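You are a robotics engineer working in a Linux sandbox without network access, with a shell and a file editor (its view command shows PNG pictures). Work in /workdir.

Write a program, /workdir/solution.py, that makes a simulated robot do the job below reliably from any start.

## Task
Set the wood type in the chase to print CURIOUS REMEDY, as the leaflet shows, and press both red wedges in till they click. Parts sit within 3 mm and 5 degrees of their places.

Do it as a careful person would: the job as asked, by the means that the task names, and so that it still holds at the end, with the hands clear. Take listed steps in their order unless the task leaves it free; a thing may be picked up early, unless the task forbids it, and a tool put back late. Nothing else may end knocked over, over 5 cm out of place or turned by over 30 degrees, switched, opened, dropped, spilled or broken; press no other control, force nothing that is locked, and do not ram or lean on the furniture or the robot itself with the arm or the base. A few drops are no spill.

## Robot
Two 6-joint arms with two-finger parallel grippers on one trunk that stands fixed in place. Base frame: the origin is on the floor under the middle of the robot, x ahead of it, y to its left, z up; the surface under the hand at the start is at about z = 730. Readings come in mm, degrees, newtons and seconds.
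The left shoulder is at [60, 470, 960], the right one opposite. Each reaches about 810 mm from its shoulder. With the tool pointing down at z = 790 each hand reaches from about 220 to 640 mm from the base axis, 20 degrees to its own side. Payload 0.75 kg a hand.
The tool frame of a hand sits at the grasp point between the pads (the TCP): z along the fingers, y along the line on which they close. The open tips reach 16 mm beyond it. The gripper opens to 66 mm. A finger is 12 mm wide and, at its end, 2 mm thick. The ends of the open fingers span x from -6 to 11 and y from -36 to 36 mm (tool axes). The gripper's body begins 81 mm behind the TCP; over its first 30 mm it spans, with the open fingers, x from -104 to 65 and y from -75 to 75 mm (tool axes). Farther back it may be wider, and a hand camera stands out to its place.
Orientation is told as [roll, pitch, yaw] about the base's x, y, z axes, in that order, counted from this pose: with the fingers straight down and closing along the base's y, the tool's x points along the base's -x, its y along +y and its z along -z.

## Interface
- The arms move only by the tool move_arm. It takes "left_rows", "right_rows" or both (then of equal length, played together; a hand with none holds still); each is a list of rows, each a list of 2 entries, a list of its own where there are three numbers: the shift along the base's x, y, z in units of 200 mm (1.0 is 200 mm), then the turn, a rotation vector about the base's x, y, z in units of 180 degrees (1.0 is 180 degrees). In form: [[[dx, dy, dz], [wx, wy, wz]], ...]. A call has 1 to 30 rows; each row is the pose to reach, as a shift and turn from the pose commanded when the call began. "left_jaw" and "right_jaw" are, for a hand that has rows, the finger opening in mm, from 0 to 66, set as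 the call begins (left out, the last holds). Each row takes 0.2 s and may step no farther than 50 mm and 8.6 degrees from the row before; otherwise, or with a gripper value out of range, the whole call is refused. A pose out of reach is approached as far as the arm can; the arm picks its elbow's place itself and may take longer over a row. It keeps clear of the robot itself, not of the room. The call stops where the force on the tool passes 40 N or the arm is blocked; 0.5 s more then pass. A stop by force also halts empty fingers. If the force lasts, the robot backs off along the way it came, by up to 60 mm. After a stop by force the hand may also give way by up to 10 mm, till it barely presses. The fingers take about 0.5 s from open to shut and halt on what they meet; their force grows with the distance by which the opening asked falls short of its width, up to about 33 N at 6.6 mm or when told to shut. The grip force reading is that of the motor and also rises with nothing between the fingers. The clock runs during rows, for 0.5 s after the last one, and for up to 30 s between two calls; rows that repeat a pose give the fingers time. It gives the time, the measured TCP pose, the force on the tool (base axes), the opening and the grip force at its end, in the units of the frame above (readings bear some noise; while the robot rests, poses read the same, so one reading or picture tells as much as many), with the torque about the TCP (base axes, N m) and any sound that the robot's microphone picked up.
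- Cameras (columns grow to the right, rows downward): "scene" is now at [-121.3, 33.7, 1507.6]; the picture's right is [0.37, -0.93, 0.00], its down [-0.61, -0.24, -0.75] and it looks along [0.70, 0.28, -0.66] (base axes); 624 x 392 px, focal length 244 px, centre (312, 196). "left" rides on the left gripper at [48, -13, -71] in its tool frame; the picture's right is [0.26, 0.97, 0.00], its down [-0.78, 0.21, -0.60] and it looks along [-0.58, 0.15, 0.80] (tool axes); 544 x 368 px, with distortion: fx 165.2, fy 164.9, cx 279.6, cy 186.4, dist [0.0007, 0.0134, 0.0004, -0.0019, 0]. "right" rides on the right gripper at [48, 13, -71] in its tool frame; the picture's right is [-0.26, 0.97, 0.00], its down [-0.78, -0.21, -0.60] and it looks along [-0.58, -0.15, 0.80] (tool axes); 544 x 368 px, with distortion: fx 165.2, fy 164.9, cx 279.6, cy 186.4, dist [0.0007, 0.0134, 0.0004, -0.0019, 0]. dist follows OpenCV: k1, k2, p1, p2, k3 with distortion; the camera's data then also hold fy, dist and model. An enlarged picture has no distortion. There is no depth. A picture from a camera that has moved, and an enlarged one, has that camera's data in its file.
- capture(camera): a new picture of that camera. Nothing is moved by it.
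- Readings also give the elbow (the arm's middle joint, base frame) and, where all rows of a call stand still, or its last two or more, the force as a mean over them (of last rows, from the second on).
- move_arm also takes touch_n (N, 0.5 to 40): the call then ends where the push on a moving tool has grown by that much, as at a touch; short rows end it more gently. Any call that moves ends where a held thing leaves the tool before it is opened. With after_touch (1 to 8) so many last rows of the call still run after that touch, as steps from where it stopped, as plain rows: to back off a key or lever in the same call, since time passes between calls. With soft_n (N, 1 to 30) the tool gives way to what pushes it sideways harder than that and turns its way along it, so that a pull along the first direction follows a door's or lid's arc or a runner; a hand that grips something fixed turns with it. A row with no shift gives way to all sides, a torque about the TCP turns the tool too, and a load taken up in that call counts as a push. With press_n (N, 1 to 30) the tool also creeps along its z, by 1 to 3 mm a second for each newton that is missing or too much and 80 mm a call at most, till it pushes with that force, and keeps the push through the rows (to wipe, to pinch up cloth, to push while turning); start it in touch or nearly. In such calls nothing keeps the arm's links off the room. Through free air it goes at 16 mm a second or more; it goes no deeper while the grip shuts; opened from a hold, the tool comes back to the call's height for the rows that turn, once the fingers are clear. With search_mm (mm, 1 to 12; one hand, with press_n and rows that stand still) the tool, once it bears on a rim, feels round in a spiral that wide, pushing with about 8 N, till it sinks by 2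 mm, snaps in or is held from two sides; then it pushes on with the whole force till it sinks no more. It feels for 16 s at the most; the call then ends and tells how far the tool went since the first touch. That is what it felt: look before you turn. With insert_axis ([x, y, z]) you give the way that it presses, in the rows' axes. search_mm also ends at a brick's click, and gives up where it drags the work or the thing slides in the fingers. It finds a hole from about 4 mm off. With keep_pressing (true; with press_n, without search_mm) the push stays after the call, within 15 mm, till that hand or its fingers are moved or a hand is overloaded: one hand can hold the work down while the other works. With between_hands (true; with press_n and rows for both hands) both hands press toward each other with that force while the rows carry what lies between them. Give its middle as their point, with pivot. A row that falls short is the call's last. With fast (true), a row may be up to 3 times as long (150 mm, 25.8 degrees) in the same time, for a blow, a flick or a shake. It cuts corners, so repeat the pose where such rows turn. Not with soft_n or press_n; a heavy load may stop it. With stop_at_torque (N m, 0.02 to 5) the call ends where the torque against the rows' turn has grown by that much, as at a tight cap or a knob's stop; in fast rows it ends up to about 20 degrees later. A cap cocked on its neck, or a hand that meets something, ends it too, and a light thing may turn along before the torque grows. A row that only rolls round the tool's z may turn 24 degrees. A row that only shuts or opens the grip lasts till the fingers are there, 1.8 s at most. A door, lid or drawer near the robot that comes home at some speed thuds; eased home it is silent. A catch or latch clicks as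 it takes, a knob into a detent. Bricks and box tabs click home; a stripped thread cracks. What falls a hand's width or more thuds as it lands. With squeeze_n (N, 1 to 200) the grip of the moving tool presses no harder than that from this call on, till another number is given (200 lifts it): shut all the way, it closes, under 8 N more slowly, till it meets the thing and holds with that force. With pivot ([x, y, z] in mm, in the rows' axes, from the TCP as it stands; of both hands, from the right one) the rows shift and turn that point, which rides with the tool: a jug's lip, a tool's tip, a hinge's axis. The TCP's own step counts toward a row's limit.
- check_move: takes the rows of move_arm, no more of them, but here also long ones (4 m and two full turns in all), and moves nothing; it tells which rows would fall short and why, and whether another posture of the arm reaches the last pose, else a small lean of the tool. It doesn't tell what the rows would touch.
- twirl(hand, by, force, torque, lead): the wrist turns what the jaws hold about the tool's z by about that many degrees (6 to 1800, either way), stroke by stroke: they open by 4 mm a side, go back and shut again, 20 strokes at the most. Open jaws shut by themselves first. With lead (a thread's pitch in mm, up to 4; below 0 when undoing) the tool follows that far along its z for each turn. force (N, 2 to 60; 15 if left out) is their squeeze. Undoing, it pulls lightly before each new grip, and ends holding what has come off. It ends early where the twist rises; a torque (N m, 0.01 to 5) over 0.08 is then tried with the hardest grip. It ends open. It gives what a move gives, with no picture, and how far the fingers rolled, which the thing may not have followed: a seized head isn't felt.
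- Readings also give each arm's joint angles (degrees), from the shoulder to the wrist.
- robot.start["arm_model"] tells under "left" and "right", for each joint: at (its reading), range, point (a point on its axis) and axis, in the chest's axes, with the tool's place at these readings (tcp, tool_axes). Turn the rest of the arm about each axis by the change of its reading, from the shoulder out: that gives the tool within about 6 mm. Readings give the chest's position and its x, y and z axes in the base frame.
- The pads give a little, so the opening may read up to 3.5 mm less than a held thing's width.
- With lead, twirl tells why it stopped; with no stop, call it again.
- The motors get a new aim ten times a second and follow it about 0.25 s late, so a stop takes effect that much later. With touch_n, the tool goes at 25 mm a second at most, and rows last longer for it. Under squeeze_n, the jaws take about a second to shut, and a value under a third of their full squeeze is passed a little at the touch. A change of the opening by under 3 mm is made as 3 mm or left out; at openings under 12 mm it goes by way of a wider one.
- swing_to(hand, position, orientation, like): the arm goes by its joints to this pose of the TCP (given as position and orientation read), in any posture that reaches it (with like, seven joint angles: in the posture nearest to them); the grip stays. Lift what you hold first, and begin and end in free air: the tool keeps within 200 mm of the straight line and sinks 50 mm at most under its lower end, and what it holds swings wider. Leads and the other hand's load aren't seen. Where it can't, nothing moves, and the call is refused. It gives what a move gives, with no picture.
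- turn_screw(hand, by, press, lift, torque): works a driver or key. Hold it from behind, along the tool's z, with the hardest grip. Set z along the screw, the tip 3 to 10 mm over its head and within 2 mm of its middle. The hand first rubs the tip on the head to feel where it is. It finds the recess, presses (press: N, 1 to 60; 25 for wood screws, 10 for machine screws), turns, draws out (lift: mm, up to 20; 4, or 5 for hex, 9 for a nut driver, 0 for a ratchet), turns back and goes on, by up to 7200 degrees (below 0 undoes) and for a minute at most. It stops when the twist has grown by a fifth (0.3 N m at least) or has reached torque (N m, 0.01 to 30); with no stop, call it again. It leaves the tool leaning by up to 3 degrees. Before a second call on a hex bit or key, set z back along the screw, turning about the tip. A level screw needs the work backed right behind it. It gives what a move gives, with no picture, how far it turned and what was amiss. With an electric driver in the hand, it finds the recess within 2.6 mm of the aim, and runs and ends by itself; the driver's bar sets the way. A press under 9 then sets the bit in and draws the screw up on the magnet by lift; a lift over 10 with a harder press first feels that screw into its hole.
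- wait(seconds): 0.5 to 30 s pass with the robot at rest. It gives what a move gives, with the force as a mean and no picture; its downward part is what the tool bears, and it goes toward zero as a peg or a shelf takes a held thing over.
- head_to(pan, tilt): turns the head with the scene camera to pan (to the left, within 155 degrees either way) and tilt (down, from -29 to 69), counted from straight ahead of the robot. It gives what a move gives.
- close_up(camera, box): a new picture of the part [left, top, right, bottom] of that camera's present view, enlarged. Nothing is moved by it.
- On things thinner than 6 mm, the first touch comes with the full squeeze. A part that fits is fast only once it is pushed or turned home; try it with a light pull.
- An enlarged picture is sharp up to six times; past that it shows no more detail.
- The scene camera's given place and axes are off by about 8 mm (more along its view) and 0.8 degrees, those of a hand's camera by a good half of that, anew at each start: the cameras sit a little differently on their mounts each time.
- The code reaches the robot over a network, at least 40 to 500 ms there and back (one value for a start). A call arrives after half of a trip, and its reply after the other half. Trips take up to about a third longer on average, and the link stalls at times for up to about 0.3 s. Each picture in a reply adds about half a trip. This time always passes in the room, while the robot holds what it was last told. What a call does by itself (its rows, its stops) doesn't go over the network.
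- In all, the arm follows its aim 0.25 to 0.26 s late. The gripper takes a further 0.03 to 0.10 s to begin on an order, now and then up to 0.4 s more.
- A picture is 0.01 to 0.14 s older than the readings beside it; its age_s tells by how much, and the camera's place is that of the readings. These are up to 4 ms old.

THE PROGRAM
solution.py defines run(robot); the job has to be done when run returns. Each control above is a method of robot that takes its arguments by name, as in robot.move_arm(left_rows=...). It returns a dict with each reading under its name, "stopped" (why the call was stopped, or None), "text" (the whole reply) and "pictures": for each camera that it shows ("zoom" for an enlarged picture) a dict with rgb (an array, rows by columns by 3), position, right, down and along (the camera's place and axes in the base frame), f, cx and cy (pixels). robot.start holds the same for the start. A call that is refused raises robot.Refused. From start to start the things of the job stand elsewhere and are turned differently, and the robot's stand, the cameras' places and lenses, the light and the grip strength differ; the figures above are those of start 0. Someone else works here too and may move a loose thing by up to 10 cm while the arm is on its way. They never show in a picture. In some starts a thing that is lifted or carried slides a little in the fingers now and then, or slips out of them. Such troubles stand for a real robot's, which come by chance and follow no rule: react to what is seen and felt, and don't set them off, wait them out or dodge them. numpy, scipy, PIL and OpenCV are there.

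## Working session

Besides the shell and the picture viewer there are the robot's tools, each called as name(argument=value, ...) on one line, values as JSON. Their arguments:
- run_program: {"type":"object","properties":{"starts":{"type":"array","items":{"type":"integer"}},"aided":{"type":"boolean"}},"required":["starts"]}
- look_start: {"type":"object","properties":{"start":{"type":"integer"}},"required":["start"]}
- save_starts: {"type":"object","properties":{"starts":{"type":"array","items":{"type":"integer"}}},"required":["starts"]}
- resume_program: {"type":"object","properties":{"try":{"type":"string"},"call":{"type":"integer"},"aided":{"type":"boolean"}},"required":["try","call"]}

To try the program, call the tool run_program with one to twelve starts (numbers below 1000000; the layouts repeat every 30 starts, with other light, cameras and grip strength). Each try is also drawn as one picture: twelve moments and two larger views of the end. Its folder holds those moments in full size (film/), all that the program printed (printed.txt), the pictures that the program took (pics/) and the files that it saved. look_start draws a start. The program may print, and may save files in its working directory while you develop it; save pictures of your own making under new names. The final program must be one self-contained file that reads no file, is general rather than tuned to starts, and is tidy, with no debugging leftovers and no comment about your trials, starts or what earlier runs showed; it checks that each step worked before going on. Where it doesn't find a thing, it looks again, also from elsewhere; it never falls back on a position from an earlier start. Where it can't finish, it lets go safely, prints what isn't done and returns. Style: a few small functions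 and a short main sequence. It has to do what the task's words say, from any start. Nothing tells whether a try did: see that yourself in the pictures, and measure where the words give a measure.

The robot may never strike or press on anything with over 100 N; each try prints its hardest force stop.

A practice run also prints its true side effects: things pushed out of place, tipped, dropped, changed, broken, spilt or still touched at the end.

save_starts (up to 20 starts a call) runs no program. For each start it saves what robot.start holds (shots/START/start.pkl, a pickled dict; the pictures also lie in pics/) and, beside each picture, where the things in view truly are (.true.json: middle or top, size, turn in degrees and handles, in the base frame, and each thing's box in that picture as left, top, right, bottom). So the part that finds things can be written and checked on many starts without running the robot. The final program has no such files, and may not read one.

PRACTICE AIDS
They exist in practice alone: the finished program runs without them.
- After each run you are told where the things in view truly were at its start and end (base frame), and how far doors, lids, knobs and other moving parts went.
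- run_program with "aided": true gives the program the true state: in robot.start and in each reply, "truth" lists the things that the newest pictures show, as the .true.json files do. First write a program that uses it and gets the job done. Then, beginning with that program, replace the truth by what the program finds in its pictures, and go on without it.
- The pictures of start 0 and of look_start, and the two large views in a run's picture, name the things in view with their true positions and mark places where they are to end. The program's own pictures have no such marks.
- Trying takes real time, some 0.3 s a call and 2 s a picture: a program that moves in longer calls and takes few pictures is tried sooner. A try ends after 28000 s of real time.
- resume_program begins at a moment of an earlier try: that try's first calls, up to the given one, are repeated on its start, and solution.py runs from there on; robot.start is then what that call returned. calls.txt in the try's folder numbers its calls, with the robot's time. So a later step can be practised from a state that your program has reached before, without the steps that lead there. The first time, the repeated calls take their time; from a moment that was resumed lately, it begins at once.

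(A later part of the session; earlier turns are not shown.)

View /tmp/m.png

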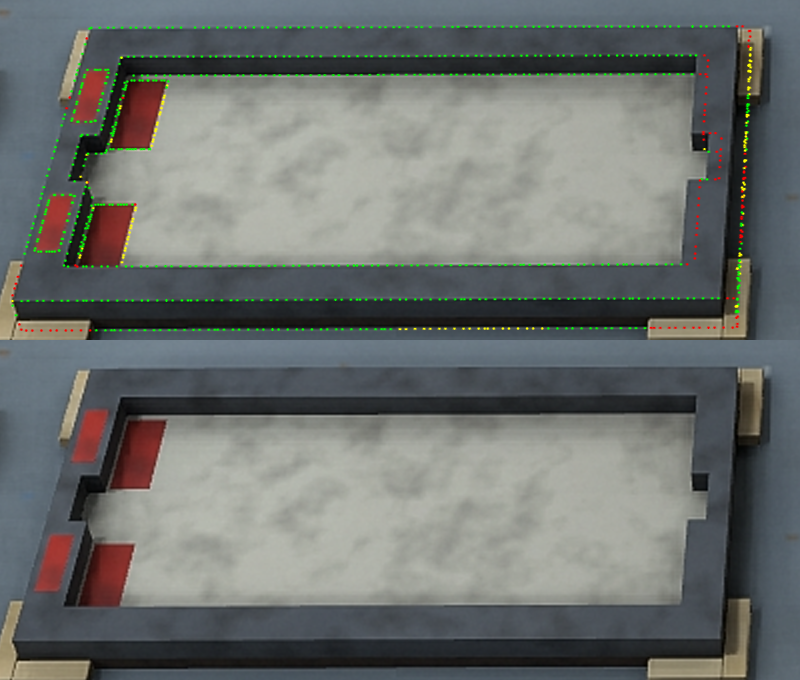

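```bash
cd /workdir && cat build.sh && wc -l src/*.py && cat src/10_head.py src/20_vision.py
```

```text
#!/bin/sh
cd /workdir && if [ "$1" = final ]; then cat src/[0-8]*.py > solution.py; else cat src/[0-9]*.py > solution.py; fi && python3 -m py_compile solution.py && rm -rf __pycache__
  162 src/10_head.py
  326 src/20_vision.py
  222 src/30_arm.py
  157 src/40_bench.py
  115 src/50_plan.py
  220 src/60_job.py
   39 src/90_dev.py
 1241 total
"""Sets CURIOUS REMEDY in wood type in the chase and locks both rows with the red wedges.

The parts are found by matching their known shapes with the pictures. Every picture from a hand
also corrects the model of that arm. Lengths are in mm and poses are 4 x 4 matrices.
"""
import itertools
from collections import namedtuple
from contextlib import suppress
from functools import cache

import cv2
import numpy as np
from numpy.linalg import inv, norm
from scipy.linalg import block_diag
from scipy.ndimage import gaussian_filter1d
from scipy.spatial import ConvexHull
from scipy.spatial.transform import Rotation

# ---------------------------------------------------------------- the forme and its parts

# The leaflet's rows, each set from the right wall: the far one (+1), then the near one (-1).
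ROWS = {1: ["star", *"CURIOUS"], -1: [*"REMEDY", "cog"]}

# Each sort's width, and the outlines of its face in tenths of a mm (x runs up the letter).
SORTS = {
    "star": (20, """83,0 28,23 -1,83 -26,25 -82,-1 -27,-24 1,-82 25,-26"""),
    "cog": (32, """137,-11 131,-2 102,13 101,32 120,55 111,77 77,71 62,85 64,118 44,127 22,104 7,102
        -5,108 -19,133 -39,129 -42,97 -60,85 -93,97 -107,82 -91,53 -98,33 -132,24 -135,3 -105,-12
        -99,-31 -120,-58 -113,-76 -101,-78 -79,-71 -60,-86 -64,-117 -45,-128 -26,-111 0,-104 18,-134
        40,-128 42,-100 54,-87 64,-85 93,-98 107,-80 92,-53 97,-37 128,-25 | 43,12 41,-18 18,-40
        -14,-40 -33,-25 -39,-12 -37,6 -20,26 1,41 25,37"""),
    "C": (26, """138,-22 141,55 128,105 63,106 65,94 105,87 120,64 125,22 120,-4 93,-33 54,-48
        20,-54 -57,-48 -89,-35 -108,-21 -120,-3 -127,18 -126,55 -108,90 -62,96 -59,109 -129,109
        -145,53 -143,-23 -117,-67 -94,-85 -68,-98 -34,-108 25,-108 79,-93 107,-74 119,-60"""),
    "D": (26, """132,58 103,89 47,109 -30,110 -97,93 -129,65 -144,25 -144,-110 -132,-109 -122,-81
        114,-81 122,-85 131,-110 145,-109 145,13 | 122,-10 119,-22 98,-30 -83,-31 -121,-22 -126,11
        -118,30 -90,48 -36,57 27,56 64,51 91,41 116,19"""),
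    "E": (24, """145,86 72,86 73,72 111,70 121,66 122,-4 108,-21 28,-22 22,-15 13,-15 12,36 42,42
        45,55 9,57 -42,56 -41,44 -9,37 -10,-12 -28,-21 -106,-21 -105,-17 -124,-12 -122,76 -67,87
        -67,100 -144,97 -145,-100 -131,-98 -126,-79 -119,-72 121,-72 130,-99 145,-99"""),
    "I": (14, """145,50 131,50 124,24 -116,24 -125,29 -132,51 -145,48 -145,-50 -132,-49 -124,-24
        -42,-23 121,-23 128,-31 131,-50 145,-50"""),
    "M": (32, """141,139 127,138 122,112 -104,112 -126,121 -131,139 -145,141 -146,42 -135,42 -124,69
        36,67 47,56 12,39 -144,-9 -144,-18 45,-77 44,-89 11,-94 -117,-94 -125,-90 -132,-69 -145,-67
        -145,-137 -133,-136 -128,-116 -110,-111 94,-112 116,-116 128,-136 139,-136 140,-59 -48,1
        138,61"""),
    "O": (26, """146,11 133,54 118,74 97,90 43,108 -31,109 -83,97 -120,72 -142,35 -146,-15 -132,-59
        -101,-90 -40,-110 36,-110 88,-97 124,-70 138,-44 | 129,9 123,-23 110,-39 80,-53 42,-58
        -37,-59 -81,-51 -103,-40 -118,-28 -123,-2 -116,17 -82,51 -28,59 49,58 83,52 110,40
        120,30"""),
    "R": (26, """144,-110 143,13 133,41 119,59 89,73 43,74 8,63 -16,34 -121,86 -131,109 -145,110
        -145,46 -18,-12 -20,-37 -121,-38 -131,-11 -145,-12 -145,-108 -130,-108 -125,-92 -108,-84
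        97,-84 124,-89 132,-109 | 122,3 121,-37 6,-38 1,-34 3,6 28,26 87,30 110,21"""),
    "S": (26, """134,90 69,89 70,70 101,63 112,55 124,22 123,-6 111,-33 100,-45 73,-54 50,-34 24,50
        9,73 -5,90 -31,106 -51,110 -83,108 -103,100 -128,73 -143,31 -143,-50 -130,-109 -57,-109
        -55,-91 -99,-80 -112,-63 -122,-35 -125,13 -118,32 -106,52 -81,59 -63,59 -44,46 -31,19 -4,-62
        17,-90 55,-108 88,-105 117,-91 137,-60 144,-20 143,42"""),
    "U": (26, """144,109 135,110 129,90 122,85 -67,85 -112,71 -136,43 -144,18 -144,-18 -133,-48
        -107,-72 -80,-82 -55,-85 107,-85 123,-89 132,-109 144,-109 144,-8 131,-10 126,-33 120,-37
        -62,-36 -86,-30 -104,-19 -115,-1 -115,16 -98,49 -65,68 114,68 127,61 131,38 143,38"""),
    "Y": (26, """144,110 133,108 129,90 110,82 -31,26 -122,26 -130,59 -145,60 -145,-54 -132,-54
        -109,-21 -27,-21 98,-73 119,-79 131,-109 144,-111 144,-4 135,-5 128,-28 116,-29 30,5 15,16
        35,34 100,58 122,59 131,42 143,42"""),
}
SYMMETRIC = {"star", "cog", "I", "O", "bar", "wedge"}  # the same after half a turn
BODY, RELIEF = 20.3, 2.5  # heights of a block and of the face on it
INNER_X, INNER_Y, WALL, FLOOR, RIM = 46.75, 103.85, 14.05, 5.9, 15.85  # the chase
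ROW_X = 28.4  # from the middle of the chase to the middle of a row
TABLE = 730.0

BOARD, IRON, STONE = (108, 118, 132), (72, 72, 80), (170, 162, 150)
WOOD, BROWN, RED = (205, 165, 110), (150, 92, 52), (150, 45, 42)
INK, BLACK = (48, 46, 50), (35, 35, 35)


class Mishap(Exception):
    """A step did not work out."""


# ---------------------------------------------------------------- poses and shapes

def pose(position=(0, 0, 0), rotation=np.eye(3)):
    T = np.eye(4)
    T[:3, :3], T[:3, 3] = rotation, position
    return T


def turn(x=0, y=0, z=0):
    """The pose turned by this rotation vector, in degrees."""
    return pose(rotation=Rotation.from_rotvec([x, y, z], degrees=True).as_matrix())


def shift(x=0, y=0, z=0):
    return pose((x, y, z))


def apply(T, points):
    return np.asarray(points) @ T[:3, :3].T + T[:3, 3]


def nudge(T, step):
    """T shifted by step[:3] and turned about its own origin by step[3:] / 100 rad."""
    return pose(T[:3, 3] + step[:3], Rotation.from_rotvec(step[3:] / 100).as_matrix() @ T[:3, :3])


def between(A, B):
    """The nudge that takes A to B."""
    spin = Rotation.from_matrix(B[:3, :3] @ A[:3, :3].T).as_rotvec()
    return np.r_[B[:3, 3] - A[:3, 3], 100 * spin]


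def box(xs, ys, zs):
    return np.array(list(itertools.product(xs, ys, zs)), float)


class Shape:
    """Coloured convex solids, perhaps with a raised face, and points along all their edges."""

    def __init__(self, solids, face=""):
        self.solids, edges = [], []
        for corners, colour in solids:
            planes = np.unique(ConvexHull(corners).equations.round(5) + 0.0, axis=0)
            touches = abs(corners @ planes[:, :3].T + planes[:, 3]) < 0.01
            edges += [(corners[i], corners[j], False)
                      for i, j in itertools.combinations(range(len(corners)), 2)
                      if (touches[i] & touches[j]).sum() > 1]
            self.solids.append((planes, np.array(colour, float)))
        self.loops = [np.array([[*p.split(","), 10 * BODY] for p in loop.split()], float) / 10
                      for loop in face.split("|") if loop]
        edges += [(a, b, True) for loop in self.loops for a, b in zip(loop, np.roll(loop, -1, 0))]
        counts = [int(norm(b - a)) + 1 for a, b, _ in edges]
        rows = np.array([[*a + (b - a) * (i + 0.5) / count, *(b - a) / count, inked]
                         for (a, b, inked), count in zip(edges, counts) for i in range(count)])
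        self.points, self.tangents, self.inked = rows[:, :3], rows[:, 3:6], rows[:, 6] > 0
        self.solid_corners = [corners for corners, _ in solids]
        self.corners = np.vstack(self.solid_corners)
        self.size = np.ptp(self.corners, axis=0)
        self.radius = norm(self.size) / 2


def chase_shape():
    x, y = INNER_X + WALL, INNER_Y + WALL
    solids = [(box((-x, x), (-y, y), (0, FLOOR - 0.1)), IRON),
              (box((1 - x, x - 1), (1 - y, y - 1), (FLOOR - 1, FLOOR)), STONE)]
    for s in (-1, 1):
        solids += [(box((s * INNER_X, s * x), (-y, y), (FLOOR, RIM)), IRON),
                   (box((-10.35, 10.35), (s * (INNER_Y + 6.4), s * y), (FLOOR, RIM)), IRON),
                   (box((s * 10.35, s * INNER_X), (INNER_Y, y), (FLOOR, RIM)), IRON),
                   (box((s * 10.35, s * INNER_X), (-INNER_Y, -y), (FLOOR, RIM)), IRON),
                   (box((s * 12.4, s * 44.4), (88.6, 103.1), (FLOOR, FLOOR + 0.05)), RED),
                   (box((s * 16.3, s * 40.5), (106.8, 114.9), (RIM, RIM + 0.05)), RED)]
    return Shape(solids)


SHAPES = {name: Shape([(box((-18, 18), (-width / 2, width / 2), (0, BODY)), WOOD)], face)
          for name, (width, face) in SORTS.items()}
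SHAPES["bar"] = Shape([(box((-10, 10), (-109.9, 109.9), (0, 12)), BROWN)])
SHAPES["wedge"] = Shape([(np.vstack([box((-17.65, 17.65), (-4.7, 4.7), (0,)),
                                     box((-17.65, 17.65), (-8, 8), (7.75, 20.7))]), RED)])
SHAPES["chase"] = chase_shape()


# ---------------------------------------------------------------- seeing

def slack(*sigmas):
    """The covariance of a nudge: how far a thing may lie from where it is thought to be."""
    return np.diag(np.square(sigmas, dtype=float))


FIXED = slack(0.01, 0.01, 0.01, 0.01, 0.01, 0.01)
KNOWN = slack(0.7, 0.7, 0.02, 0.02, 0.02, 2)
ROUGH = slack(2, 2, 0.02, 0.02, 0.02, 4)
VAGUE = slack(4, 4, 0.02, 0.02, 0.02, 12)
TOSSED = slack(4, 4, 4, 15, 15, 10)
HUE_FIRST = np.eye(3) - 0.6 / 3  # plays down brightness, which shadows change
SURE = 0.92  # a score that only a thing which is really there reaches
DICE = np.random.default_rng(0)


class Thing:
    """A shape at a pose. A fit tells how many edge points show and what share of them agrees."""

    def __init__(self, name, T, slack=KNOWN, shape=None):
        self.name, self.T, self.slack, self.shape = name, T, slack, shape or SHAPES[name]
        self.shown = self.agrees = 0

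    @property
    def middle(self):
        return apply(self.T, (0, 0, self.shape.size[2] / 2))

    def is_at(self, T, within):
        """Whether all corners lie within so many mm, along x, y and z, of where T puts them."""
        corners = self.shape.corners
        return any((abs(apply(inv(T @ turn(z=flip)) @ self.T, corners) - corners) < within).all()
                   for flip in ((0, 180) if self.name in SYMMETRIC else (0,)))


class View:
    """A picture without distortion and its camera's pose T, whose slack a fit narrows."""

    def __init__(self, image, f, centre, T):
        self.image, self.f, self.centre, self.T = image, f, np.array(centre), T
        self.slack = self.fitted = FIXED
        self.hidden = np.zeros(image.shape[:2], np.uint8)

    def project(self, points):
        local = (points - self.T[:3, 3]) @ self.T[:3, :3]
        return self.centre + self.f * local[..., :2] / np.maximum(local[..., 2:], 1e-3)

    def rays(self, pixels):
        rays = np.c_[(pixels - self.centre) / self.f, np.ones(len(pixels))] @ self.T[:3, :3].T
        return rays / norm(rays, axis=1, keepdims=True)

    def pixels(self):
        return np.indices(self.hidden.shape)[::-1].reshape(2, -1).T

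    def shows(self, pixels):
        """Which of the pixels lie in the picture, and not on a finger."""
        inside = ((pixels > 4) & (pixels < np.subtract(self.hidden.shape[::-1], 5))).all(1)
        inside[inside] = self.hidden[tuple(pixels[inside].astype(int).T[::-1])] == 0
        return inside

    def frames(self, place, span):
        return self.shows(self.project(place + box(*[(-span, span)] * 2, (0, 25)))).all()

    def cover(self, mask, points, margin):
        outline = cv2.convexHull(self.project(points).clip(-3e4, 3e4).astype(np.int32))
        cv2.fillConvexPoly(mask, outline, 1)
        cv2.polylines(mask, [outline], True, 1, int(2 * margin))

    def overhead(self, centre, span, grain):
        """The picture as if the camera looked straight down, at grain mm a pixel about centre."""
        half = int(span / grain)
        top = View(np.zeros((2 * half + 1, 2 * half + 1)), (self.T[2, 3] - centre[2]) / grain,
                   (0, 0), pose(self.T[:3, 3], np.diag([1, -1, -1])))
        top.centre = half - top.project(centre)
        source = self.project(self.T[:3, 3] + top.rays(top.pixels())).astype(np.float32)
        blur = 0.3 * grain * self.f / norm(centre - self.T[:3, 3])
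        top.image = cv2.remap(cv2.GaussianBlur(self.image, (0, 0), blur),
                              source.reshape(*top.hidden.shape, 2), None, cv2.INTER_LINEAR,
                              borderValue=BOARD)
        return top


def view_of(picture):
    rgb, f, centre = picture["rgb"], picture["f"], np.array([picture["cx"], picture["cy"]])
    if "dist" in picture:
        lens = [np.array([[f, 0, centre[0]], [0, fy, centre[1]], [0, 0, 1]])
                for fy in (picture["fy"], f)]
        rgb = cv2.undistort(rgb, lens[0], np.array(picture["dist"]), None, lens[1])
    axes = np.transpose([picture["right"], picture["down"], picture["along"]])
    return View(rgb.astype(np.float32), f, centre - 0.5,
                pose(picture["position"], Rotation.from_matrix(axes).as_matrix()))


def cast(things, eye, rays):
    """For each ray, the distance to the first thing that it meets and the colour there."""
    depth, colours = np.full(len(rays), 1e5), np.tile(np.array(BOARD, float), (len(rays), 1))
    for thing in things:
        miss = norm(np.cross(rays, thing.middle - eye), axis=1)
        near = np.flatnonzero(miss < thing.shape.radius + 1)
        origin, local = apply(inv(thing.T), eye), rays[near] @ thing.T[:3, :3]
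        for planes, colour in thing.shape.solids if len(near) else ():
            slope = planes[:, :3] @ local.T + 1e-9
            reach = -(planes[:, :3] @ origin + planes[:, 3])[:, None] / slope
            entries = np.where(slope < 0, reach, -1e5)
            entry, leave = entries.max(0), np.where(slope > 0, reach, 1e5).min(0)
            hit = (0 < entry) & (entry < leave) & (entry < depth[near])
            faces = entries[:, hit].argmax(0)
            light = 0.55 + 0.45 * (planes[faces, :3] @ thing.T[2, :3]).clip(-0.3, 1)
            grazed = (slope[faces, hit] > -0.2) & (light < 0.8)  # such a side looks grey
            depth[near[hit]] = entry[hit]
            colours[near[hit]] = light[:, None] * np.where(grazed[:, None], BOARD, colour)
    return depth, colours


def visible_edges(view, things, others=()):
    """Edge points that should show: owner, own place, normal in the picture, colours beside."""
    eye, parts = view.T[:3, 3], []
    for k, thing in enumerate(things):
        own, tangents, inked = thing.shape.points.copy(), thing.shape.tangents, thing.shape.inked
        turned_away = np.cross(tangents, apply(inv(thing.T), eye) - own)[:, 2] > 0
        own[inked & turned_away, 2] += RELIEF
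        parts.append((np.full(len(own), k), own, apply(thing.T, own),
                      tangents @ thing.T[:3, :3].T, inked))
    owner, own, points, tangents, inked = map(np.concatenate, zip(*parts))
    pixels = view.project(points)
    strides = view.project(points + tangents) - pixels
    evenly = norm(strides, axis=1) > 3.5 * (0.618 * np.arange(len(points)) % 1) + 0.1
    slanted = inked & (eye[2] - points[:, 2] < 0.45 * norm(eye - points, axis=1))
    evenly &= view.shows(pixels) & ~slanted
    owner, own, points, inked, pixels, strides = [
        c[evenly] for c in (owner, own, points, inked, pixels, strides)]
    normals = strides[:, ::-1] * (-1, 1) / norm(strides, axis=1, keepdims=True)
    rays = view.rays(np.vstack([pixels, pixels - 1.5 * normals, pixels + 1.5 * normals]))
    depth, colours = cast([*things, *others], eye, rays)
    _, before, after = colours.reshape(3, -1, 3)
    before[inked] = INK
    clear = depth[:len(points)] > norm(points - eye, axis=1) - 0.5
    clear &= (norm(np.log(after / before), axis=1) > 0.3) & (norm(after - before, axis=1) > 25)
    return [c[clear] for c in (owner, own, pixels, normals, before, after)]


def find_edges(view, pixels, normals, before, after, reach):
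    """Places along each normal, and how much each looks like the expected change of colour."""
    steps = np.arange(-reach - 3, reach + 3.1, 0.5)
    lines = pixels[:, None] + steps[:, None] * normals[:, None]
    aside = normals[:, None, ::-1] * (-1, 1)
    profile = sum(cv2.remap(view.image, (lines + k * aside).astype(np.float32), None,
                            cv2.INTER_LINEAR, borderMode=cv2.BORDER_REPLICATE)
                  for k in (-1, 0, 1)) / 3
    contrast = (after - before) @ HUE_FIRST @ HUE_FIRST
    slope = gaussian_filter1d(np.einsum("nmc,nc->nm", profile, contrast), 1.6, order=1)
    left, mid, right = slope[:, 4:-6], slope[:, 5:-5], slope[:, 6:-4]
    rows, columns = peaks = np.nonzero((mid > left) & (mid >= right) & (mid > 0))
    change = np.diff(np.log(profile[rows, [columns + 1, columns + 9]] + 20), axis=0)[0] @ HUE_FIRST
    wanted = (np.log((after + 20) / (before + 20)) @ HUE_FIRST)[rows]
    doubt = 0.8 * wanted.std(1)  # the more the hues differ, the less the brightness matters
    wanted += (change - wanted).mean(1).clip(-doubt, doubt)[:, None]
    size = norm(wanted, axis=1)
    along = (change * wanted).sum(1) / size
    alike = along > np.maximum(0.25 * size, 0.7 * norm(change, axis=1))
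    places, scores = np.zeros(mid.shape), np.zeros(mid.shape)
    places[peaks] = steps[columns + 5] + (left - right)[peaks] / (left - 2 * mid + right)[peaks] / 4
    scores[peaks] = alike * np.minimum(along / size, 1) ** 2
    return places, scores


def linearise(view, things, owner, own, normals):
    """Pixels and depths of edge points, and how a nudge of camera or things moves them across."""
    frames = np.array([thing.T for thing in things])[owner]
    levers = np.einsum("nij,nj->ni", frames[:, :3, :3], own)
    sights = levers + frames[:, :3, 3] - view.T[:3, 3]
    local = sights @ view.T[:3, :3]
    pull = np.c_[normals, -(normals * local[:, :2]).sum(1) / local[:, 2]]
    pull = view.f / local[:, 2:] * pull @ view.T[:3, :3].T
    slopes = np.zeros((len(owner), 1 + len(things), 6))
    slopes[:, 0] = -np.c_[pull, np.cross(sights, pull) / 100]
    slopes[np.arange(len(owner)), owner + 1] = np.c_[pull, np.cross(levers, pull) / 100]
    return view.project(sights + view.T[:3, 3]), local[:, 2], slopes.reshape(len(owner), -1)


def fit(view, things, others=(), tries=1, enough=0.68):
    """Moves the camera and the things, within their slack, till their edges match the picture.

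    The others only stand in the way. While the match is poor, it tries again from other poses.
    Returns the share of the edge points that agree.
    """
    movers = [view, *things]
    starts, covariance = [m.T for m in movers], block_diag(*[m.slack for m in movers])
    prior, results = inv(covariance), []

    def place(step):
        for mover, start, part in zip(movers, starts, step.reshape(-1, 6)):
            mover.T = nudge(start, part)

    def descend(step, bolds):
        place(step)
        for bold in bolds:
            owner, own, pixels, normals, before, after = visible_edges(view, things, others)
            if len(owner) < 10:
                return 0, 0 * step, prior, np.zeros((2, len(things)))
            slopes = linearise(view, things, owner, own, normals)[2]
            reach = np.hypot(2, bold * np.sqrt((slopes @ covariance * slopes).sum(1))).clip(0, 60)
            places, scores = find_edges(view, pixels, normals, before, after, int(reach.max()) + 1)
            for narrow in (0.45, 0.35, 0.27, 0.2):
                now, depth, slopes = linearise(view, things, owner, own, normals)
                misses = places - ((now - pixels) * normals).sum(1)[:, None]
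                scale = np.maximum(0.5, narrow * reach)
                odds = scores / (4 + (misses / scale[:, None]) ** 2)
                best = np.arange(len(owner)), odds.argmax(1)
                trust = scores[best] * odds[best] / (odds.sum(1) + 3e-4)
                weighted = slopes.T * trust / (8 * (scale ** 2 + misses[best] ** 2))
                normal = weighted @ slopes + prior
                step = step + np.linalg.solve(normal, weighted @ misses[best] - prior @ step)
                place(step)
        agree = (scores[best] > 0) & (abs(misses[best]) < np.maximum(0.7, 0.3 * view.f / depth))
        outline = np.ptp(after / before, axis=1) > 0.001  # not just a change of shade
        counts = [np.bincount(owner[c], minlength=len(things)) for c in (outline, outline & agree)]
        return agree[outline].mean() if outline.any() else 0, step, normal, np.array(counts)

    draws = DICE.multivariate_normal(np.zeros(len(prior)), covariance, tries)
    draws[0] = draws[:, 6 + 6 * (view.slack is FIXED):] = 0
    for draw in draws:
        results.append(descend(draw, (3, 2.2, 1.5, 1, 0.6, 0.3, 0.1, 0)))
        if results[-1][0] > enough:
            break
    share, step, normal, counts = max(results, key=lambda result: result[0])
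    place(step)
    view.fitted = inv(normal)[:6, :6]
    for thing, shown, agreeing in zip(things, *counts):
        thing.shown, thing.agrees = shown, agreeing / max(shown, 1)
    return share


def hues(image):
    return (np.log(image + 20) @ HUE_FIRST).astype(np.float32)


def likeness(view, thing, image, others=()):
    """How well the thing and a margin, as the view would show them, match at places in image."""
    eye, rays = view.T[:3, 3], view.rays(view.pixels())
    depth, colours = cast([thing], eye, rays)
    colours = cast([thing, *others], eye, rays)[1] if others else colours
    drawn = colours.reshape(*view.hidden.shape, 3).astype(np.float32)
    if thing.shape.loops and apply(inv(thing.T), eye)[2] > BODY:
        for height in (0.3, 1):
            face = [16 * view.project(apply(thing.T @ shift(z=height * RELIEF), loop))
                    for loop in thing.shape.loops]
            cv2.fillPoly(drawn, [loop.astype(np.int32) for loop in face], INK, cv2.LINE_8, 4)
    mask = cv2.dilate((depth < 1e5).reshape(view.hidden.shape).astype(np.uint8), np.ones((7, 7)))
    return cv2.matchTemplate(hues(image), hues(cv2.GaussianBlur(drawn, (0, 0), 0.6)),
                             cv2.TM_CCOEFF_NORMED, mask=mask)


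def best_guess(view, name, place, span):
    """The score and the pose at which the named thing looks most like the picture near place."""
    shape = SHAPES[name]
    grain, centre = max(1.25, shape.radius / 40), place + (0, 0, shape.size[2] / 2)
    whole = view.overhead(centre, shape.radius + 5 + span, grain)
    frame = view.overhead(centre, shape.radius + 5, grain)
    guesses = []
    for yaw in np.arange(0, 180 if name in SYMMETRIC else 360, 140 * grain / shape.radius):
        T = pose(place) @ turn(z=yaw)
        scores = np.nan_to_num(likeness(frame, Thing(name, T), whole.image), posinf=0)
        _, score, _, spot = cv2.minMaxLoc(scores)
        x, y = grain * (np.array(spot) - len(scores) // 2)
        guesses.append((score, name, shift(x, -y) @ T))
    return max(guesses, key=lambda guess: guess[0])


def rate(view, thing, others, tries=1):
    """Fits the thing and scores it: over SURE if it is there."""
    fit(view, [thing], others, tries)
    top = view.overhead(thing.middle, thing.shape.radius + 5, max(0.6, thing.shape.radius / 100))
    return likeness(top, thing, top.image, others).item() + thing.agrees / 2


def relief_map(things, level, margin):
    """A function that gives the height of whatever stands within the margin of some points."""
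    heights = np.full((1200, 2000), level, np.float32)
    solids = [apply(thing.T, corners) + (0, 1000, RELIEF * bool(thing.shape.loops))
              for thing in things for corners in thing.shape.solid_corners]
    for corners in sorted(solids, key=lambda corners: corners[:, 2].max()):
        outline = cv2.convexHull(corners[:, 1::-1].round().astype(np.int32))
        cv2.fillConvexPoly(heights, outline, corners[:, 2].max())
    heights = cv2.dilate(heights, np.ones((2 * margin + 1,) * 2))
    return lambda points: heights[(points[..., 0] + 0.5).astype(int).clip(0, 1199),
                                  (points[..., 1] + 1000.5).astype(int).clip(0, 1999)]


def footprint(shape, margin):
    x, y, _ = shape.size / 2 + margin
    return box(np.linspace(-x, x, 7), np.linspace(-y, y, 7 + int(y / 5)), (0,))


def candidates(view, names, place, span, others):
    """Named things that might lie near place, on the board or on the others, with their scores."""
    guesses = sorted((best_guess(view, name, place, span) for name in names),
                     key=lambda guess: -guess[0])
    height, sight = relief_map(others, place[2], 0), view.T[:3, 3] - place
    for _, name, T in guesses[:3]:
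        while height(apply(T, footprint(SHAPES[name], -3))).max() > T[2, 3] + 1:
            T = pose(2 * sight / sight[2]) @ T
        raised = T[2, 3] > place[2] + 1
        for flip in (0,) if name in SYMMETRIC else (0, 180):
            thing = Thing(name, T @ turn(z=flip), TOSSED if raised else ROUGH)
            yield rate(view, thing, others, 12 if raised else 1), thing


def warm_spots(view, known, height):
    """Place and half extent of each patch of wood or red that no known thing accounts for."""
    red, _, blue = cv2.split(cv2.GaussianBlur(view.image, (0, 0), 1))
    warm = ((red - blue > 0.17 * (red + blue)) & (red > 45)).astype(np.uint8)
    covered = view.hidden.copy()
    for thing in known:
        view.cover(covered, apply(thing.T, thing.shape.corners), 2)
    warm = cv2.morphologyEx(warm & ~covered, cv2.MORPH_CLOSE, np.ones((7, 7)))
    warm = cv2.morphologyEx(warm, cv2.MORPH_OPEN, np.ones((9, 9)))
    spots = []
    for outline in cv2.findContours(warm, cv2.RETR_EXTERNAL, cv2.CHAIN_APPROX_NONE)[0]:
        rays = view.rays(outline[:, 0])
        if rays[:, 2].max() < -0.3:
            points = view.T[:3, 3] + rays * (height - view.T[2, 3]) / rays[:, 2:]
            spots.append(((points.min(0) + points.max(0)) / 2, np.ptp(points, axis=0).max() / 2))
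    return [(place, span) for place, span in spots if 16 < span < 160]
```

```bash
cd /workdir && cat src/30_arm.py src/40_bench.py
```

```text
# ---------------------------------------------------------------- the arms

DOWN = turn(y=180)  # the tool with its fingers straight down
TIP = shift(4.7, 0, 15.8)  # the point between the ends of the fingers, from the TCP
SPAN = 605.9  # from shoulder to wrist with the elbow straight
HAND = 215.6  # from wrist to finger ends
STIFFNESS = np.array([1.5, 3.0, 3.0, 0.3, 0.5, 0.2])  # of the joints, N m a degree
Stop = namedtuple("Stop", "T pace force", defaults=(25, (0, 0, 0)))  # pace is in mm a row
NEAR = [80, 0, 480, 270]  # the part of a hand's picture that shows the work


def finger(gap, side, body=False):
    """Corners of a finger's end or, generously, of its body; the origin is between the ends."""
    sections = ([(-26, 17, 5, 25, -53), (-35, 22, 6, 30, -68)] if body else
                [(-5, 5, -0.1, 1.6, 0), (-23.4, 14.8, 4.9, 24.7, -51.6)])
    return np.vstack([box((x0, x1), side * (gap / 2 + np.array([y0, y1])), (z,))
                      for x0, x1, y0, y1, z in sections])


class Arm:
    """One arm: its model, the errors of that model, and moves that allow for its soft joints."""

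    def __init__(self, robot, side):
        self.robot, self.side = robot, side
        start, used = robot.start, [0, 1, 3, 4, 5, 6]
        model = start["arm_model"][side]
        chest = pose(start["chest position"], np.transpose(start["chest axes"]))
        self.points = apply(chest, model["point"])[used]
        axes = np.array(model["axis"])[used] @ chest[:3, :3].T
        self.axes = axes / norm(axes, axis=1, keepdims=True)
        self.limits = (np.array(model["range"])[used] + (0.5, -0.5)).T
        self.q = self.zero = np.array(model["at"])[used]
        axes = Rotation.from_matrix(np.transpose(model["tool_axes"])).as_matrix()
        self.rest = chest @ pose(model["tcp"], axes)
        self.aim = self.held = self.grip = None
        self.parked = self.clicked = False
        self.read(start)
        self.told_mount = inv(self.forward(self.q)[0]) @ view_of(start["pictures"][side]).T
        self.mount = inv(TIP) @ self.told_mount
        # Errors of the arm's foot (a nudge), of its joints (degrees) and of its hand (a nudge).
        self.errors = np.zeros(18)
        self.covariance = np.diag(np.repeat([15, 2, 2, 2, 1.5, 1], 3) ** 2.0)

    def forward(self, q):
        """The TCP's pose as read at joint angles q, and its nudge for a degree of each joint."""
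        T, axes, points = np.eye(4), [], []
        spins = Rotation.from_rotvec(self.axes * (q - self.zero)[:, None], degrees=True)
        for axis, point, spin in zip(self.axes, self.points, spins.as_matrix()):
            axes.append(T[:3, :3] @ axis)
            points.append(apply(T, point))
            T = T @ pose(point - spin @ point, spin)
        T = T @ self.rest
        return T, np.radians(np.c_[np.cross(axes, T[:3, 3] - points), 100 * np.array(axes)].T)

    def inverse(self, T, q):
        """The joint angles near q at which the TCP reads T, or None."""
        for _ in range(60):
            now, slopes = self.forward(q)
            error = between(now, T)
            if norm(error) < 0.002:
                return np.r_[q[:5], (q[5] + 180) % 360 - 180]
            step = np.linalg.solve(slopes.T @ slopes + 0.001 * np.eye(6), slopes.T @ error)
            q = q + step / max(1, abs(step).max() / 25)
            q[2] = max(q[2], 15)
        return None

    def frames(self, errors):
        shoulder = pose(self.points[1])
        return nudge(shoulder, errors[:6]) @ inv(shoulder), TIP @ nudge(np.eye(4), errors[12:])

    def tips(self, q, errors=None):
        """Where the finger ends truly are at joint readings q."""
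        errors = self.errors if errors is None else errors
        foot, hand = self.frames(errors)
        return foot @ self.forward(q + errors[6:12])[0] @ hand

    def solve(self, T):
        """The joint readings that put the finger ends at T, or None."""
        foot, hand = self.frames(self.errors)
        T = inv(foot) @ T @ inv(hand)
        bearings = [np.arctan2(*(p - self.points[0])[1::-1]) for p in (T[:3, 3], self.points[4])]
        waist = self.zero[0] + self.axes[0, 2] * np.degrees(bearings[0] - bearings[1])
        seed = np.array([waist, 30, 80, 0, 70, 0])
        spin = Rotation.from_matrix(self.forward(seed)[0][:3, :3].T @ T[:3, :3]).as_quat()
        seed[5] = np.degrees(2 * np.arctan2(spin[2], spin[3])) * self.axes[5] @ self.rest[:3, 2]
        q = self.inverse(T, seed)
        if q is None:
            return None
        q = q - self.errors[6:12]
        within = (q > self.limits[0]).all() and (q < self.limits[1]).all()
        return q if within and q[2] > 24 and q[4] > 12 else None

    @property
    def T(self):
        return self.tips(self.q)

    def read(self, reply):
        angles = Rotation.from_euler("xyz", reply[f"{self.side}_orientation"], degrees=True)
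        told = pose(reply[f"{self.side}_position"], angles.as_matrix()) @ DOWN
        joints = np.delete(reply[f"{self.side}_joint angles"], 2)
        q = self.inverse(told, joints)
        self.q, self.gap = joints if q is None else q, reply[f"{self.side}_finger_gap"]
        self.clicked |= "snap" in reply["text"] or "click" in reply["text"]

    def anchor(self):
        """Rises and swings to a pose of its own choice, so that the robot's aim is known."""
        rows = [[[0, 0, z / 200], [0, 0, 0]] for z in (5, 12, 22, 34, 45)]
        self.read(self.robot.move_arm(**{f"{self.side}_rows": rows}))
        T = shift(z=10) @ self.forward(self.q)[0]
        angles = Rotation.from_matrix((T @ DOWN)[:3, :3]).as_euler("xyz", degrees=True)
        reply = self.robot.swing_to(hand=self.side, position=T[:3, 3].tolist(),
                                    orientation=angles.tolist())
        self.read(reply)
        if reply["stopped"]:
            raise Mishap(f"the {self.side} arm is not free: {reply['stopped']}")
        self.aim = self.inverse(T, self.q)

    def lead(self, q, way, force):
        """How far the aim must lie beyond q against weight, friction and a force on the tool."""
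        T, slopes = self.forward(q)
        sag = norm((T[:3, 3] - self.points[1])[:2]) / 420
        friction = np.array([0.17, 0.3 + 0.47 * sag, 0.22, 0.14, 0.18, 0.14])
        wrench = np.r_[force, np.cross(T[:3, :3] @ TIP[:3, 3], force) / 100]
        torques = np.degrees(wrench @ slopes) / 1000
        return friction * way - (0, sag, 0.33, 0, 0, 0) + torques / STIFFNESS

    def send(self, aims, jaw=None):
        """Plays these joint aims, with more between them where a step is too long for a row."""
        rows = [self.aim]
        for aim in np.clip(aims, *self.limits):
            step = between(self.forward(rows[-1])[0], self.forward(aim)[0])
            count = int(max(norm(step[:3]) / 45, norm(step[3:]) / 13.5)) + 1
            rows += list(np.linspace(rows[-1], aim, count + 1)[1:])
        for first in range(1, len(rows), 22):
            start, part = self.forward(self.aim)[0], rows[first:first + 22]
            steps = [between(start, self.forward(aim)[0]) for aim in part]
            order = {f"{self.side}_rows": [[(step[:3] / 200).tolist(),
                                            (step[3:] / 100 / np.pi).tolist()] for step in steps]}
            if jaw is not None:
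                order[f"{self.side}_jaw"] = float(np.clip(jaw, 0, 66))
            reply = self.robot.move_arm(**order)
            self.read(reply)
            self.aim, self.parked = part[-1], False
            if reply["stopped"]:
                self.aim = None
                raise Mishap(f"the {self.side} arm was stopped: {reply['stopped']}")

    def move(self, *stops, jaw=None, pause=0):
        """Sets the jaws, waits some rows, and takes the finger ends through the stops."""
        if self.aim is None:
            self.anchor()
        aims, start, pushing = [self.aim] * pause, self.q, np.zeros(3)
        for T, pace, force in stops:
            goal, here, last = self.solve(T), self.tips(start), start
            if goal is None:
                raise Mishap(f"the {self.side} arm cannot reach {T[:3, 3].round()}")
            count = int(max(norm(between(here, T)[:3]) / pace, abs(goal - start).max() / 5)) + 2
            for share in np.sin(np.linspace(0, np.pi / 2, count + 1)[1:]) ** 2:
                q = start + share * (goal - start)
                dip = max(0, min(T[2, 3], here[2, 3]) - self.tips(q)[2, 3])
                q[1] += dip / self.forward(q)[1][2, 1]
                way = np.clip((q - last) * count ** 2 / 0.3, -1, 1)
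                aims.append(q + self.lead(q, way, pushing + share * (force - pushing)))
                last = q
            start, pushing = goal, np.array(force)
        self.send(aims, jaw)

    def settle(self, T, within):
        """Corrects the pose in free air till it is within so many mm of T along x, y and z."""
        goal, bias = self.solve(T), 0
        for attempt in range(4):
            if (abs(between(self.T, T)[:3]) < np.multiply(within, 1 + 0.2 * attempt)).all():
                break
            bias = np.clip(bias + 0.3 * (goal - self.q), -0.5, 0.5)
            way = np.clip((goal - self.q) / 0.12, -1, 1)
            self.send([goal + bias + self.lead(goal, way, (0, 0, 0))])

    def snap(self, part):
        """An enlarged picture from the hand, with the fingers marked as in the way."""
        view = view_of(self.robot.close_up(camera=self.side, box=part)["pictures"]["zoom"])
        q = self.inverse(view.T @ inv(self.told_mount), self.q)
        self.q = self.q if q is None else q
        view.T = self.T @ self.mount
        for side, body in itertools.product((-1, 1), (False, True)):
            view.cover(view.hidden, apply(self.T, finger(self.gap, side, body)), 3)
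        return view

    def find_fingers(self):
        """Measures where the camera sits from the outline of the open fingers."""
        for spin in (20, -40, 60, -20):
            view = self.snap([170, 100, 390, 249])
            dark = 0.33 * np.percentile(view.image, 75)
            view.image = (BLACK + 2 * np.maximum(view.image - dark, 0)).astype(np.float32)
            view.hidden[:], view.T, view.slack = 0, self.mount, slack(8, 8, 10, 0.5, 0.5, 0.5)
            fingers = Shape([(finger(self.gap, side), BLACK) for side in (-1, 1)])
            if fit(view, [Thing("fingers", np.eye(4), FIXED, fingers)], (), 40, 0.85) > 0.75:
                self.mount = view.T
                return
            self.move(Stop(self.T @ turn(z=spin)))
        raise Mishap(f"the {self.side} hand's camera does not show its fingers")

    def play(self):
        """The slack of the held part: it can slide between the pads, but hardly across them."""
        T = self.T
        spread = block_diag(T[:3, :3], T[:3, :3])
        spread[:3, 3:] = np.cross(T[:3, :3].T, self.held.T[:3, 3] - T[:3, 3]).T / 100
        return spread @ slack(2.5, 0.6, 2.5, 1.5, 5, 1.5) @ spread.T

    def camera_slopes(self):
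        here = self.T @ self.mount
        return np.transpose([between(here, self.tips(self.q, self.errors + step) @ self.mount)
                             for step in 0.01 * np.eye(18)]) / 0.01

    def learn(self, view):
        """Corrects the arm's model by a fitted view, as a Kalman filter does."""
        gain = self.covariance @ self.camera_slopes().T @ inv(view.slack)
        for _ in range(3):
            self.errors = self.errors + gain @ between(self.T @ self.mount, view.T)
        self.covariance -= gain @ (view.slack - view.fitted) @ gain.T
        self.covariance += np.diag(np.repeat([0.25, 0.03, 0.04, 0.08, 0.1, 0.05], 3) ** 2)


# ---------------------------------------------------------------- keeping track of the parts

ZONE = np.array([530.0, 0, TABLE + 10])  # the middle of the strip that the hands can reach


class Bench:
    """The robot and what it knows: the chase, the parts set in it and the loose ones."""

    def __init__(self, robot):
        self.robot = robot
        self.arms = [Arm(robot, "left"), Arm(robot, "right")]
        self.chase = self.head = self.outline = None
        self.loose, self.set = [], []

    @property
    def level(self):
        return self.chase.T[2, 3]

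    @property
    def things(self):
        return [self.chase, *self.set, *self.loose]

    def besides(self, thing):
        return [other for other in self.things if other is not thing]

    def missing(self):
        names = ["bar", *ROWS[1], *ROWS[-1], "wedge", "wedge"]
        for thing in self.set + self.loose:
            names.remove(thing.name)
        return names

    def park(self, arm):
        """Takes a hand up and aside, clear of the work and of the head's view."""
        home = shift(290, 580 * np.sign(arm.points[1, 1]), 1000) @ DOWN
        if not arm.parked:
            rise = [Stop(shift(z=800 - arm.T[2, 3]) @ arm.T)] if arm.T[2, 3] < 790 else []
            arm.move(*rise, Stop(home, 40))
        arm.parked = True

    def head_view(self, place, zoom=5):
        """An enlarged picture of that place from the head."""
        size = np.array(self.head.hidden.shape[::-1])
        middle = np.clip(self.head.project(place), size / zoom / 2, size - size / zoom / 2)
        part = np.r_[middle - size / zoom / 2, middle + size / zoom / 2].round().astype(int)
        view = view_of(self.robot.close_up(camera="scene", box=part.tolist())["pictures"]["zoom"])
        view.T = self.head.T
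        return view

    def find_chase(self):
        """Finds the chase, which from then on fixes the head's pose and the board's level."""
        for pan in (0, 30, -30):
            self.robot.head_to(pan=pan, tilt=45)
            self.head = view_of(self.robot.capture(camera="scene")["pictures"]["scene"])
            rough = best_guess(self.head, "chase", ZONE, 450)[2][:3, 3]
            view = self.head_view(rough)
            chase = Thing("chase", best_guess(view, "chase", rough, 15)[2],
                          slack(5, 5, 4, 0.01, 0.01, 5))
            view.slack = slack(8, 8, 8, 1.4, 1.4, 1.4)
            if fit(view, [chase], (), 20, 0.85) > 0.55:
                self.chase, self.head.T, chase.slack = chase, view.T, FIXED
                return
        raise Mishap("the chase was not found")

    def view_on(self, views, place, span):
        """One of the views that shows all within span of the place, else a new one."""
        for view in views:
            if view.frames(place, span):
                return view
        views.append(self.head_view(place))
        return views[-1]

    def add_strays(self, views):
        """Adds the missing parts that the views show, the surest first. Tells if there were any."""
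        spots, found, count = [], [], len(self.loose)
        for view in views:
            spots += warm_spots(view, self.set + self.loose, self.level + 12)
        spots.sort(key=lambda spot: -spot[1])
        for k, (place, span) in enumerate(spots):
            if not any(norm(place - other) + span < wide + 6 for other, wide in spots[:k]):
                place, names = np.r_[place[:2], self.level], set(self.missing())
                view = self.view_on(views, place, min(span + 10, 60))
                found += candidates(view, names - {"bar"}, place, span - 10, self.things)
                if span > 70:
                    found += candidates(view, names & {"bar"}, place, 50, self.things)
        for score, thing in sorted(found, key=lambda pair: -pair[0]):
            apart = all(norm(thing.middle - other.middle) > 12 for other in self.set + self.loose)
            if score > SURE and apart and thing.name in self.missing():
                self.loose.append(thing)
        return len(self.loose) > count

    def survey(self):
        """Checks with the head camera that the loose parts are in place, and finds the others."""
        for arm in self.arms:
            self.park(arm)
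        views = [self.head_view(ZONE + (0, y, 0)) for y in range(-480, 481, 240)]
        for thing in list(self.loose):
            trial = Thing(thing.name, thing.T, ROUGH)
            view = self.view_on(views, thing.T[:3, 3], thing.shape.radius)
            if rate(view, trial, self.besides(thing)) < SURE:
                self.loose.remove(thing)
            elif not trial.is_at(thing.T, 3):
                thing.T, thing.slack = trial.T, ROUGH
        for rows in ((), (-180, 220)):
            if self.missing():
                views += [self.head_view(ZONE + (x, y, 0))
                          for x in rows for y in range(-480, 721, 300)]
            while self.missing() and self.add_strays(views):
                pass
        if self.outline is None:
            corners = np.vstack([apply(thing.T, thing.shape.corners) for thing in self.things])
            self.outline = ConvexHull(corners[:, :2]).equations

    def look(self, arm):
        """Takes a picture from the hand, and corrects by it the arm and the standing parts."""
        view, slopes = arm.snap(NEAR), arm.camera_slopes()
        view.slack = slopes @ arm.covariance @ slopes.T
        held = [arm.held] if arm.held else []
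        standing = {thing: thing.T for thing in self.besides(arm.held)}
        for thing in held:
            thing.T = arm.T @ inv(arm.grip)
        if held and len(visible_edges(view, list(standing), held)[0]) < 80:
            return view
        share = fit(view, list(standing), held, tries=16)
        for thing, T in standing.items():
            if share < 0.35 or thing.shown < 25 or thing.agrees < 0.45:
                thing.T = T
            elif thing is not self.chase:
                thing.slack = KNOWN
        if share < 0.35:
            raise Mishap(f"the {arm.side} hand's picture does not fit")
        arm.learn(view)
        return view

    def calibrate(self, arm):
        """Looks at the parts near the arm from a safe height, to learn most of its errors."""
        for thing in sorted(self.loose, key=lambda thing: norm(thing.middle - arm.points[1]))[:3]:
            x, y, _ = thing.middle - arm.points[1]
            above = pose(thing.middle + (0, 0, 75)) @ turn(z=np.degrees(np.arctan2(y, x)))
            with suppress(Mishap):
                arm.move(Stop(above @ turn(y=-10) @ DOWN, 35))
                self.look(arm)
                break
        self.park(arm)

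    def measure(self, arm, view, thing, spread):
        """Fits one part in the hand's view, more widely if need be. Tells whether it was found."""
        view.T, view.slack = arm.T @ arm.mount, FIXED
        best, wide = Thing(thing.name, thing.T, spread), Thing(thing.name, thing.T, 9 * spread)
        if fit(view, [best], self.besides(thing), tries=8) < 0.6:
            if fit(view, [wide], self.besides(thing), tries=20) > best.agrees + 0.15:
                best = wide
        thing.agrees = best.agrees
        if best.agrees > 0.3:
            thing.T = best.T
        return best.agrees > 0.3
```

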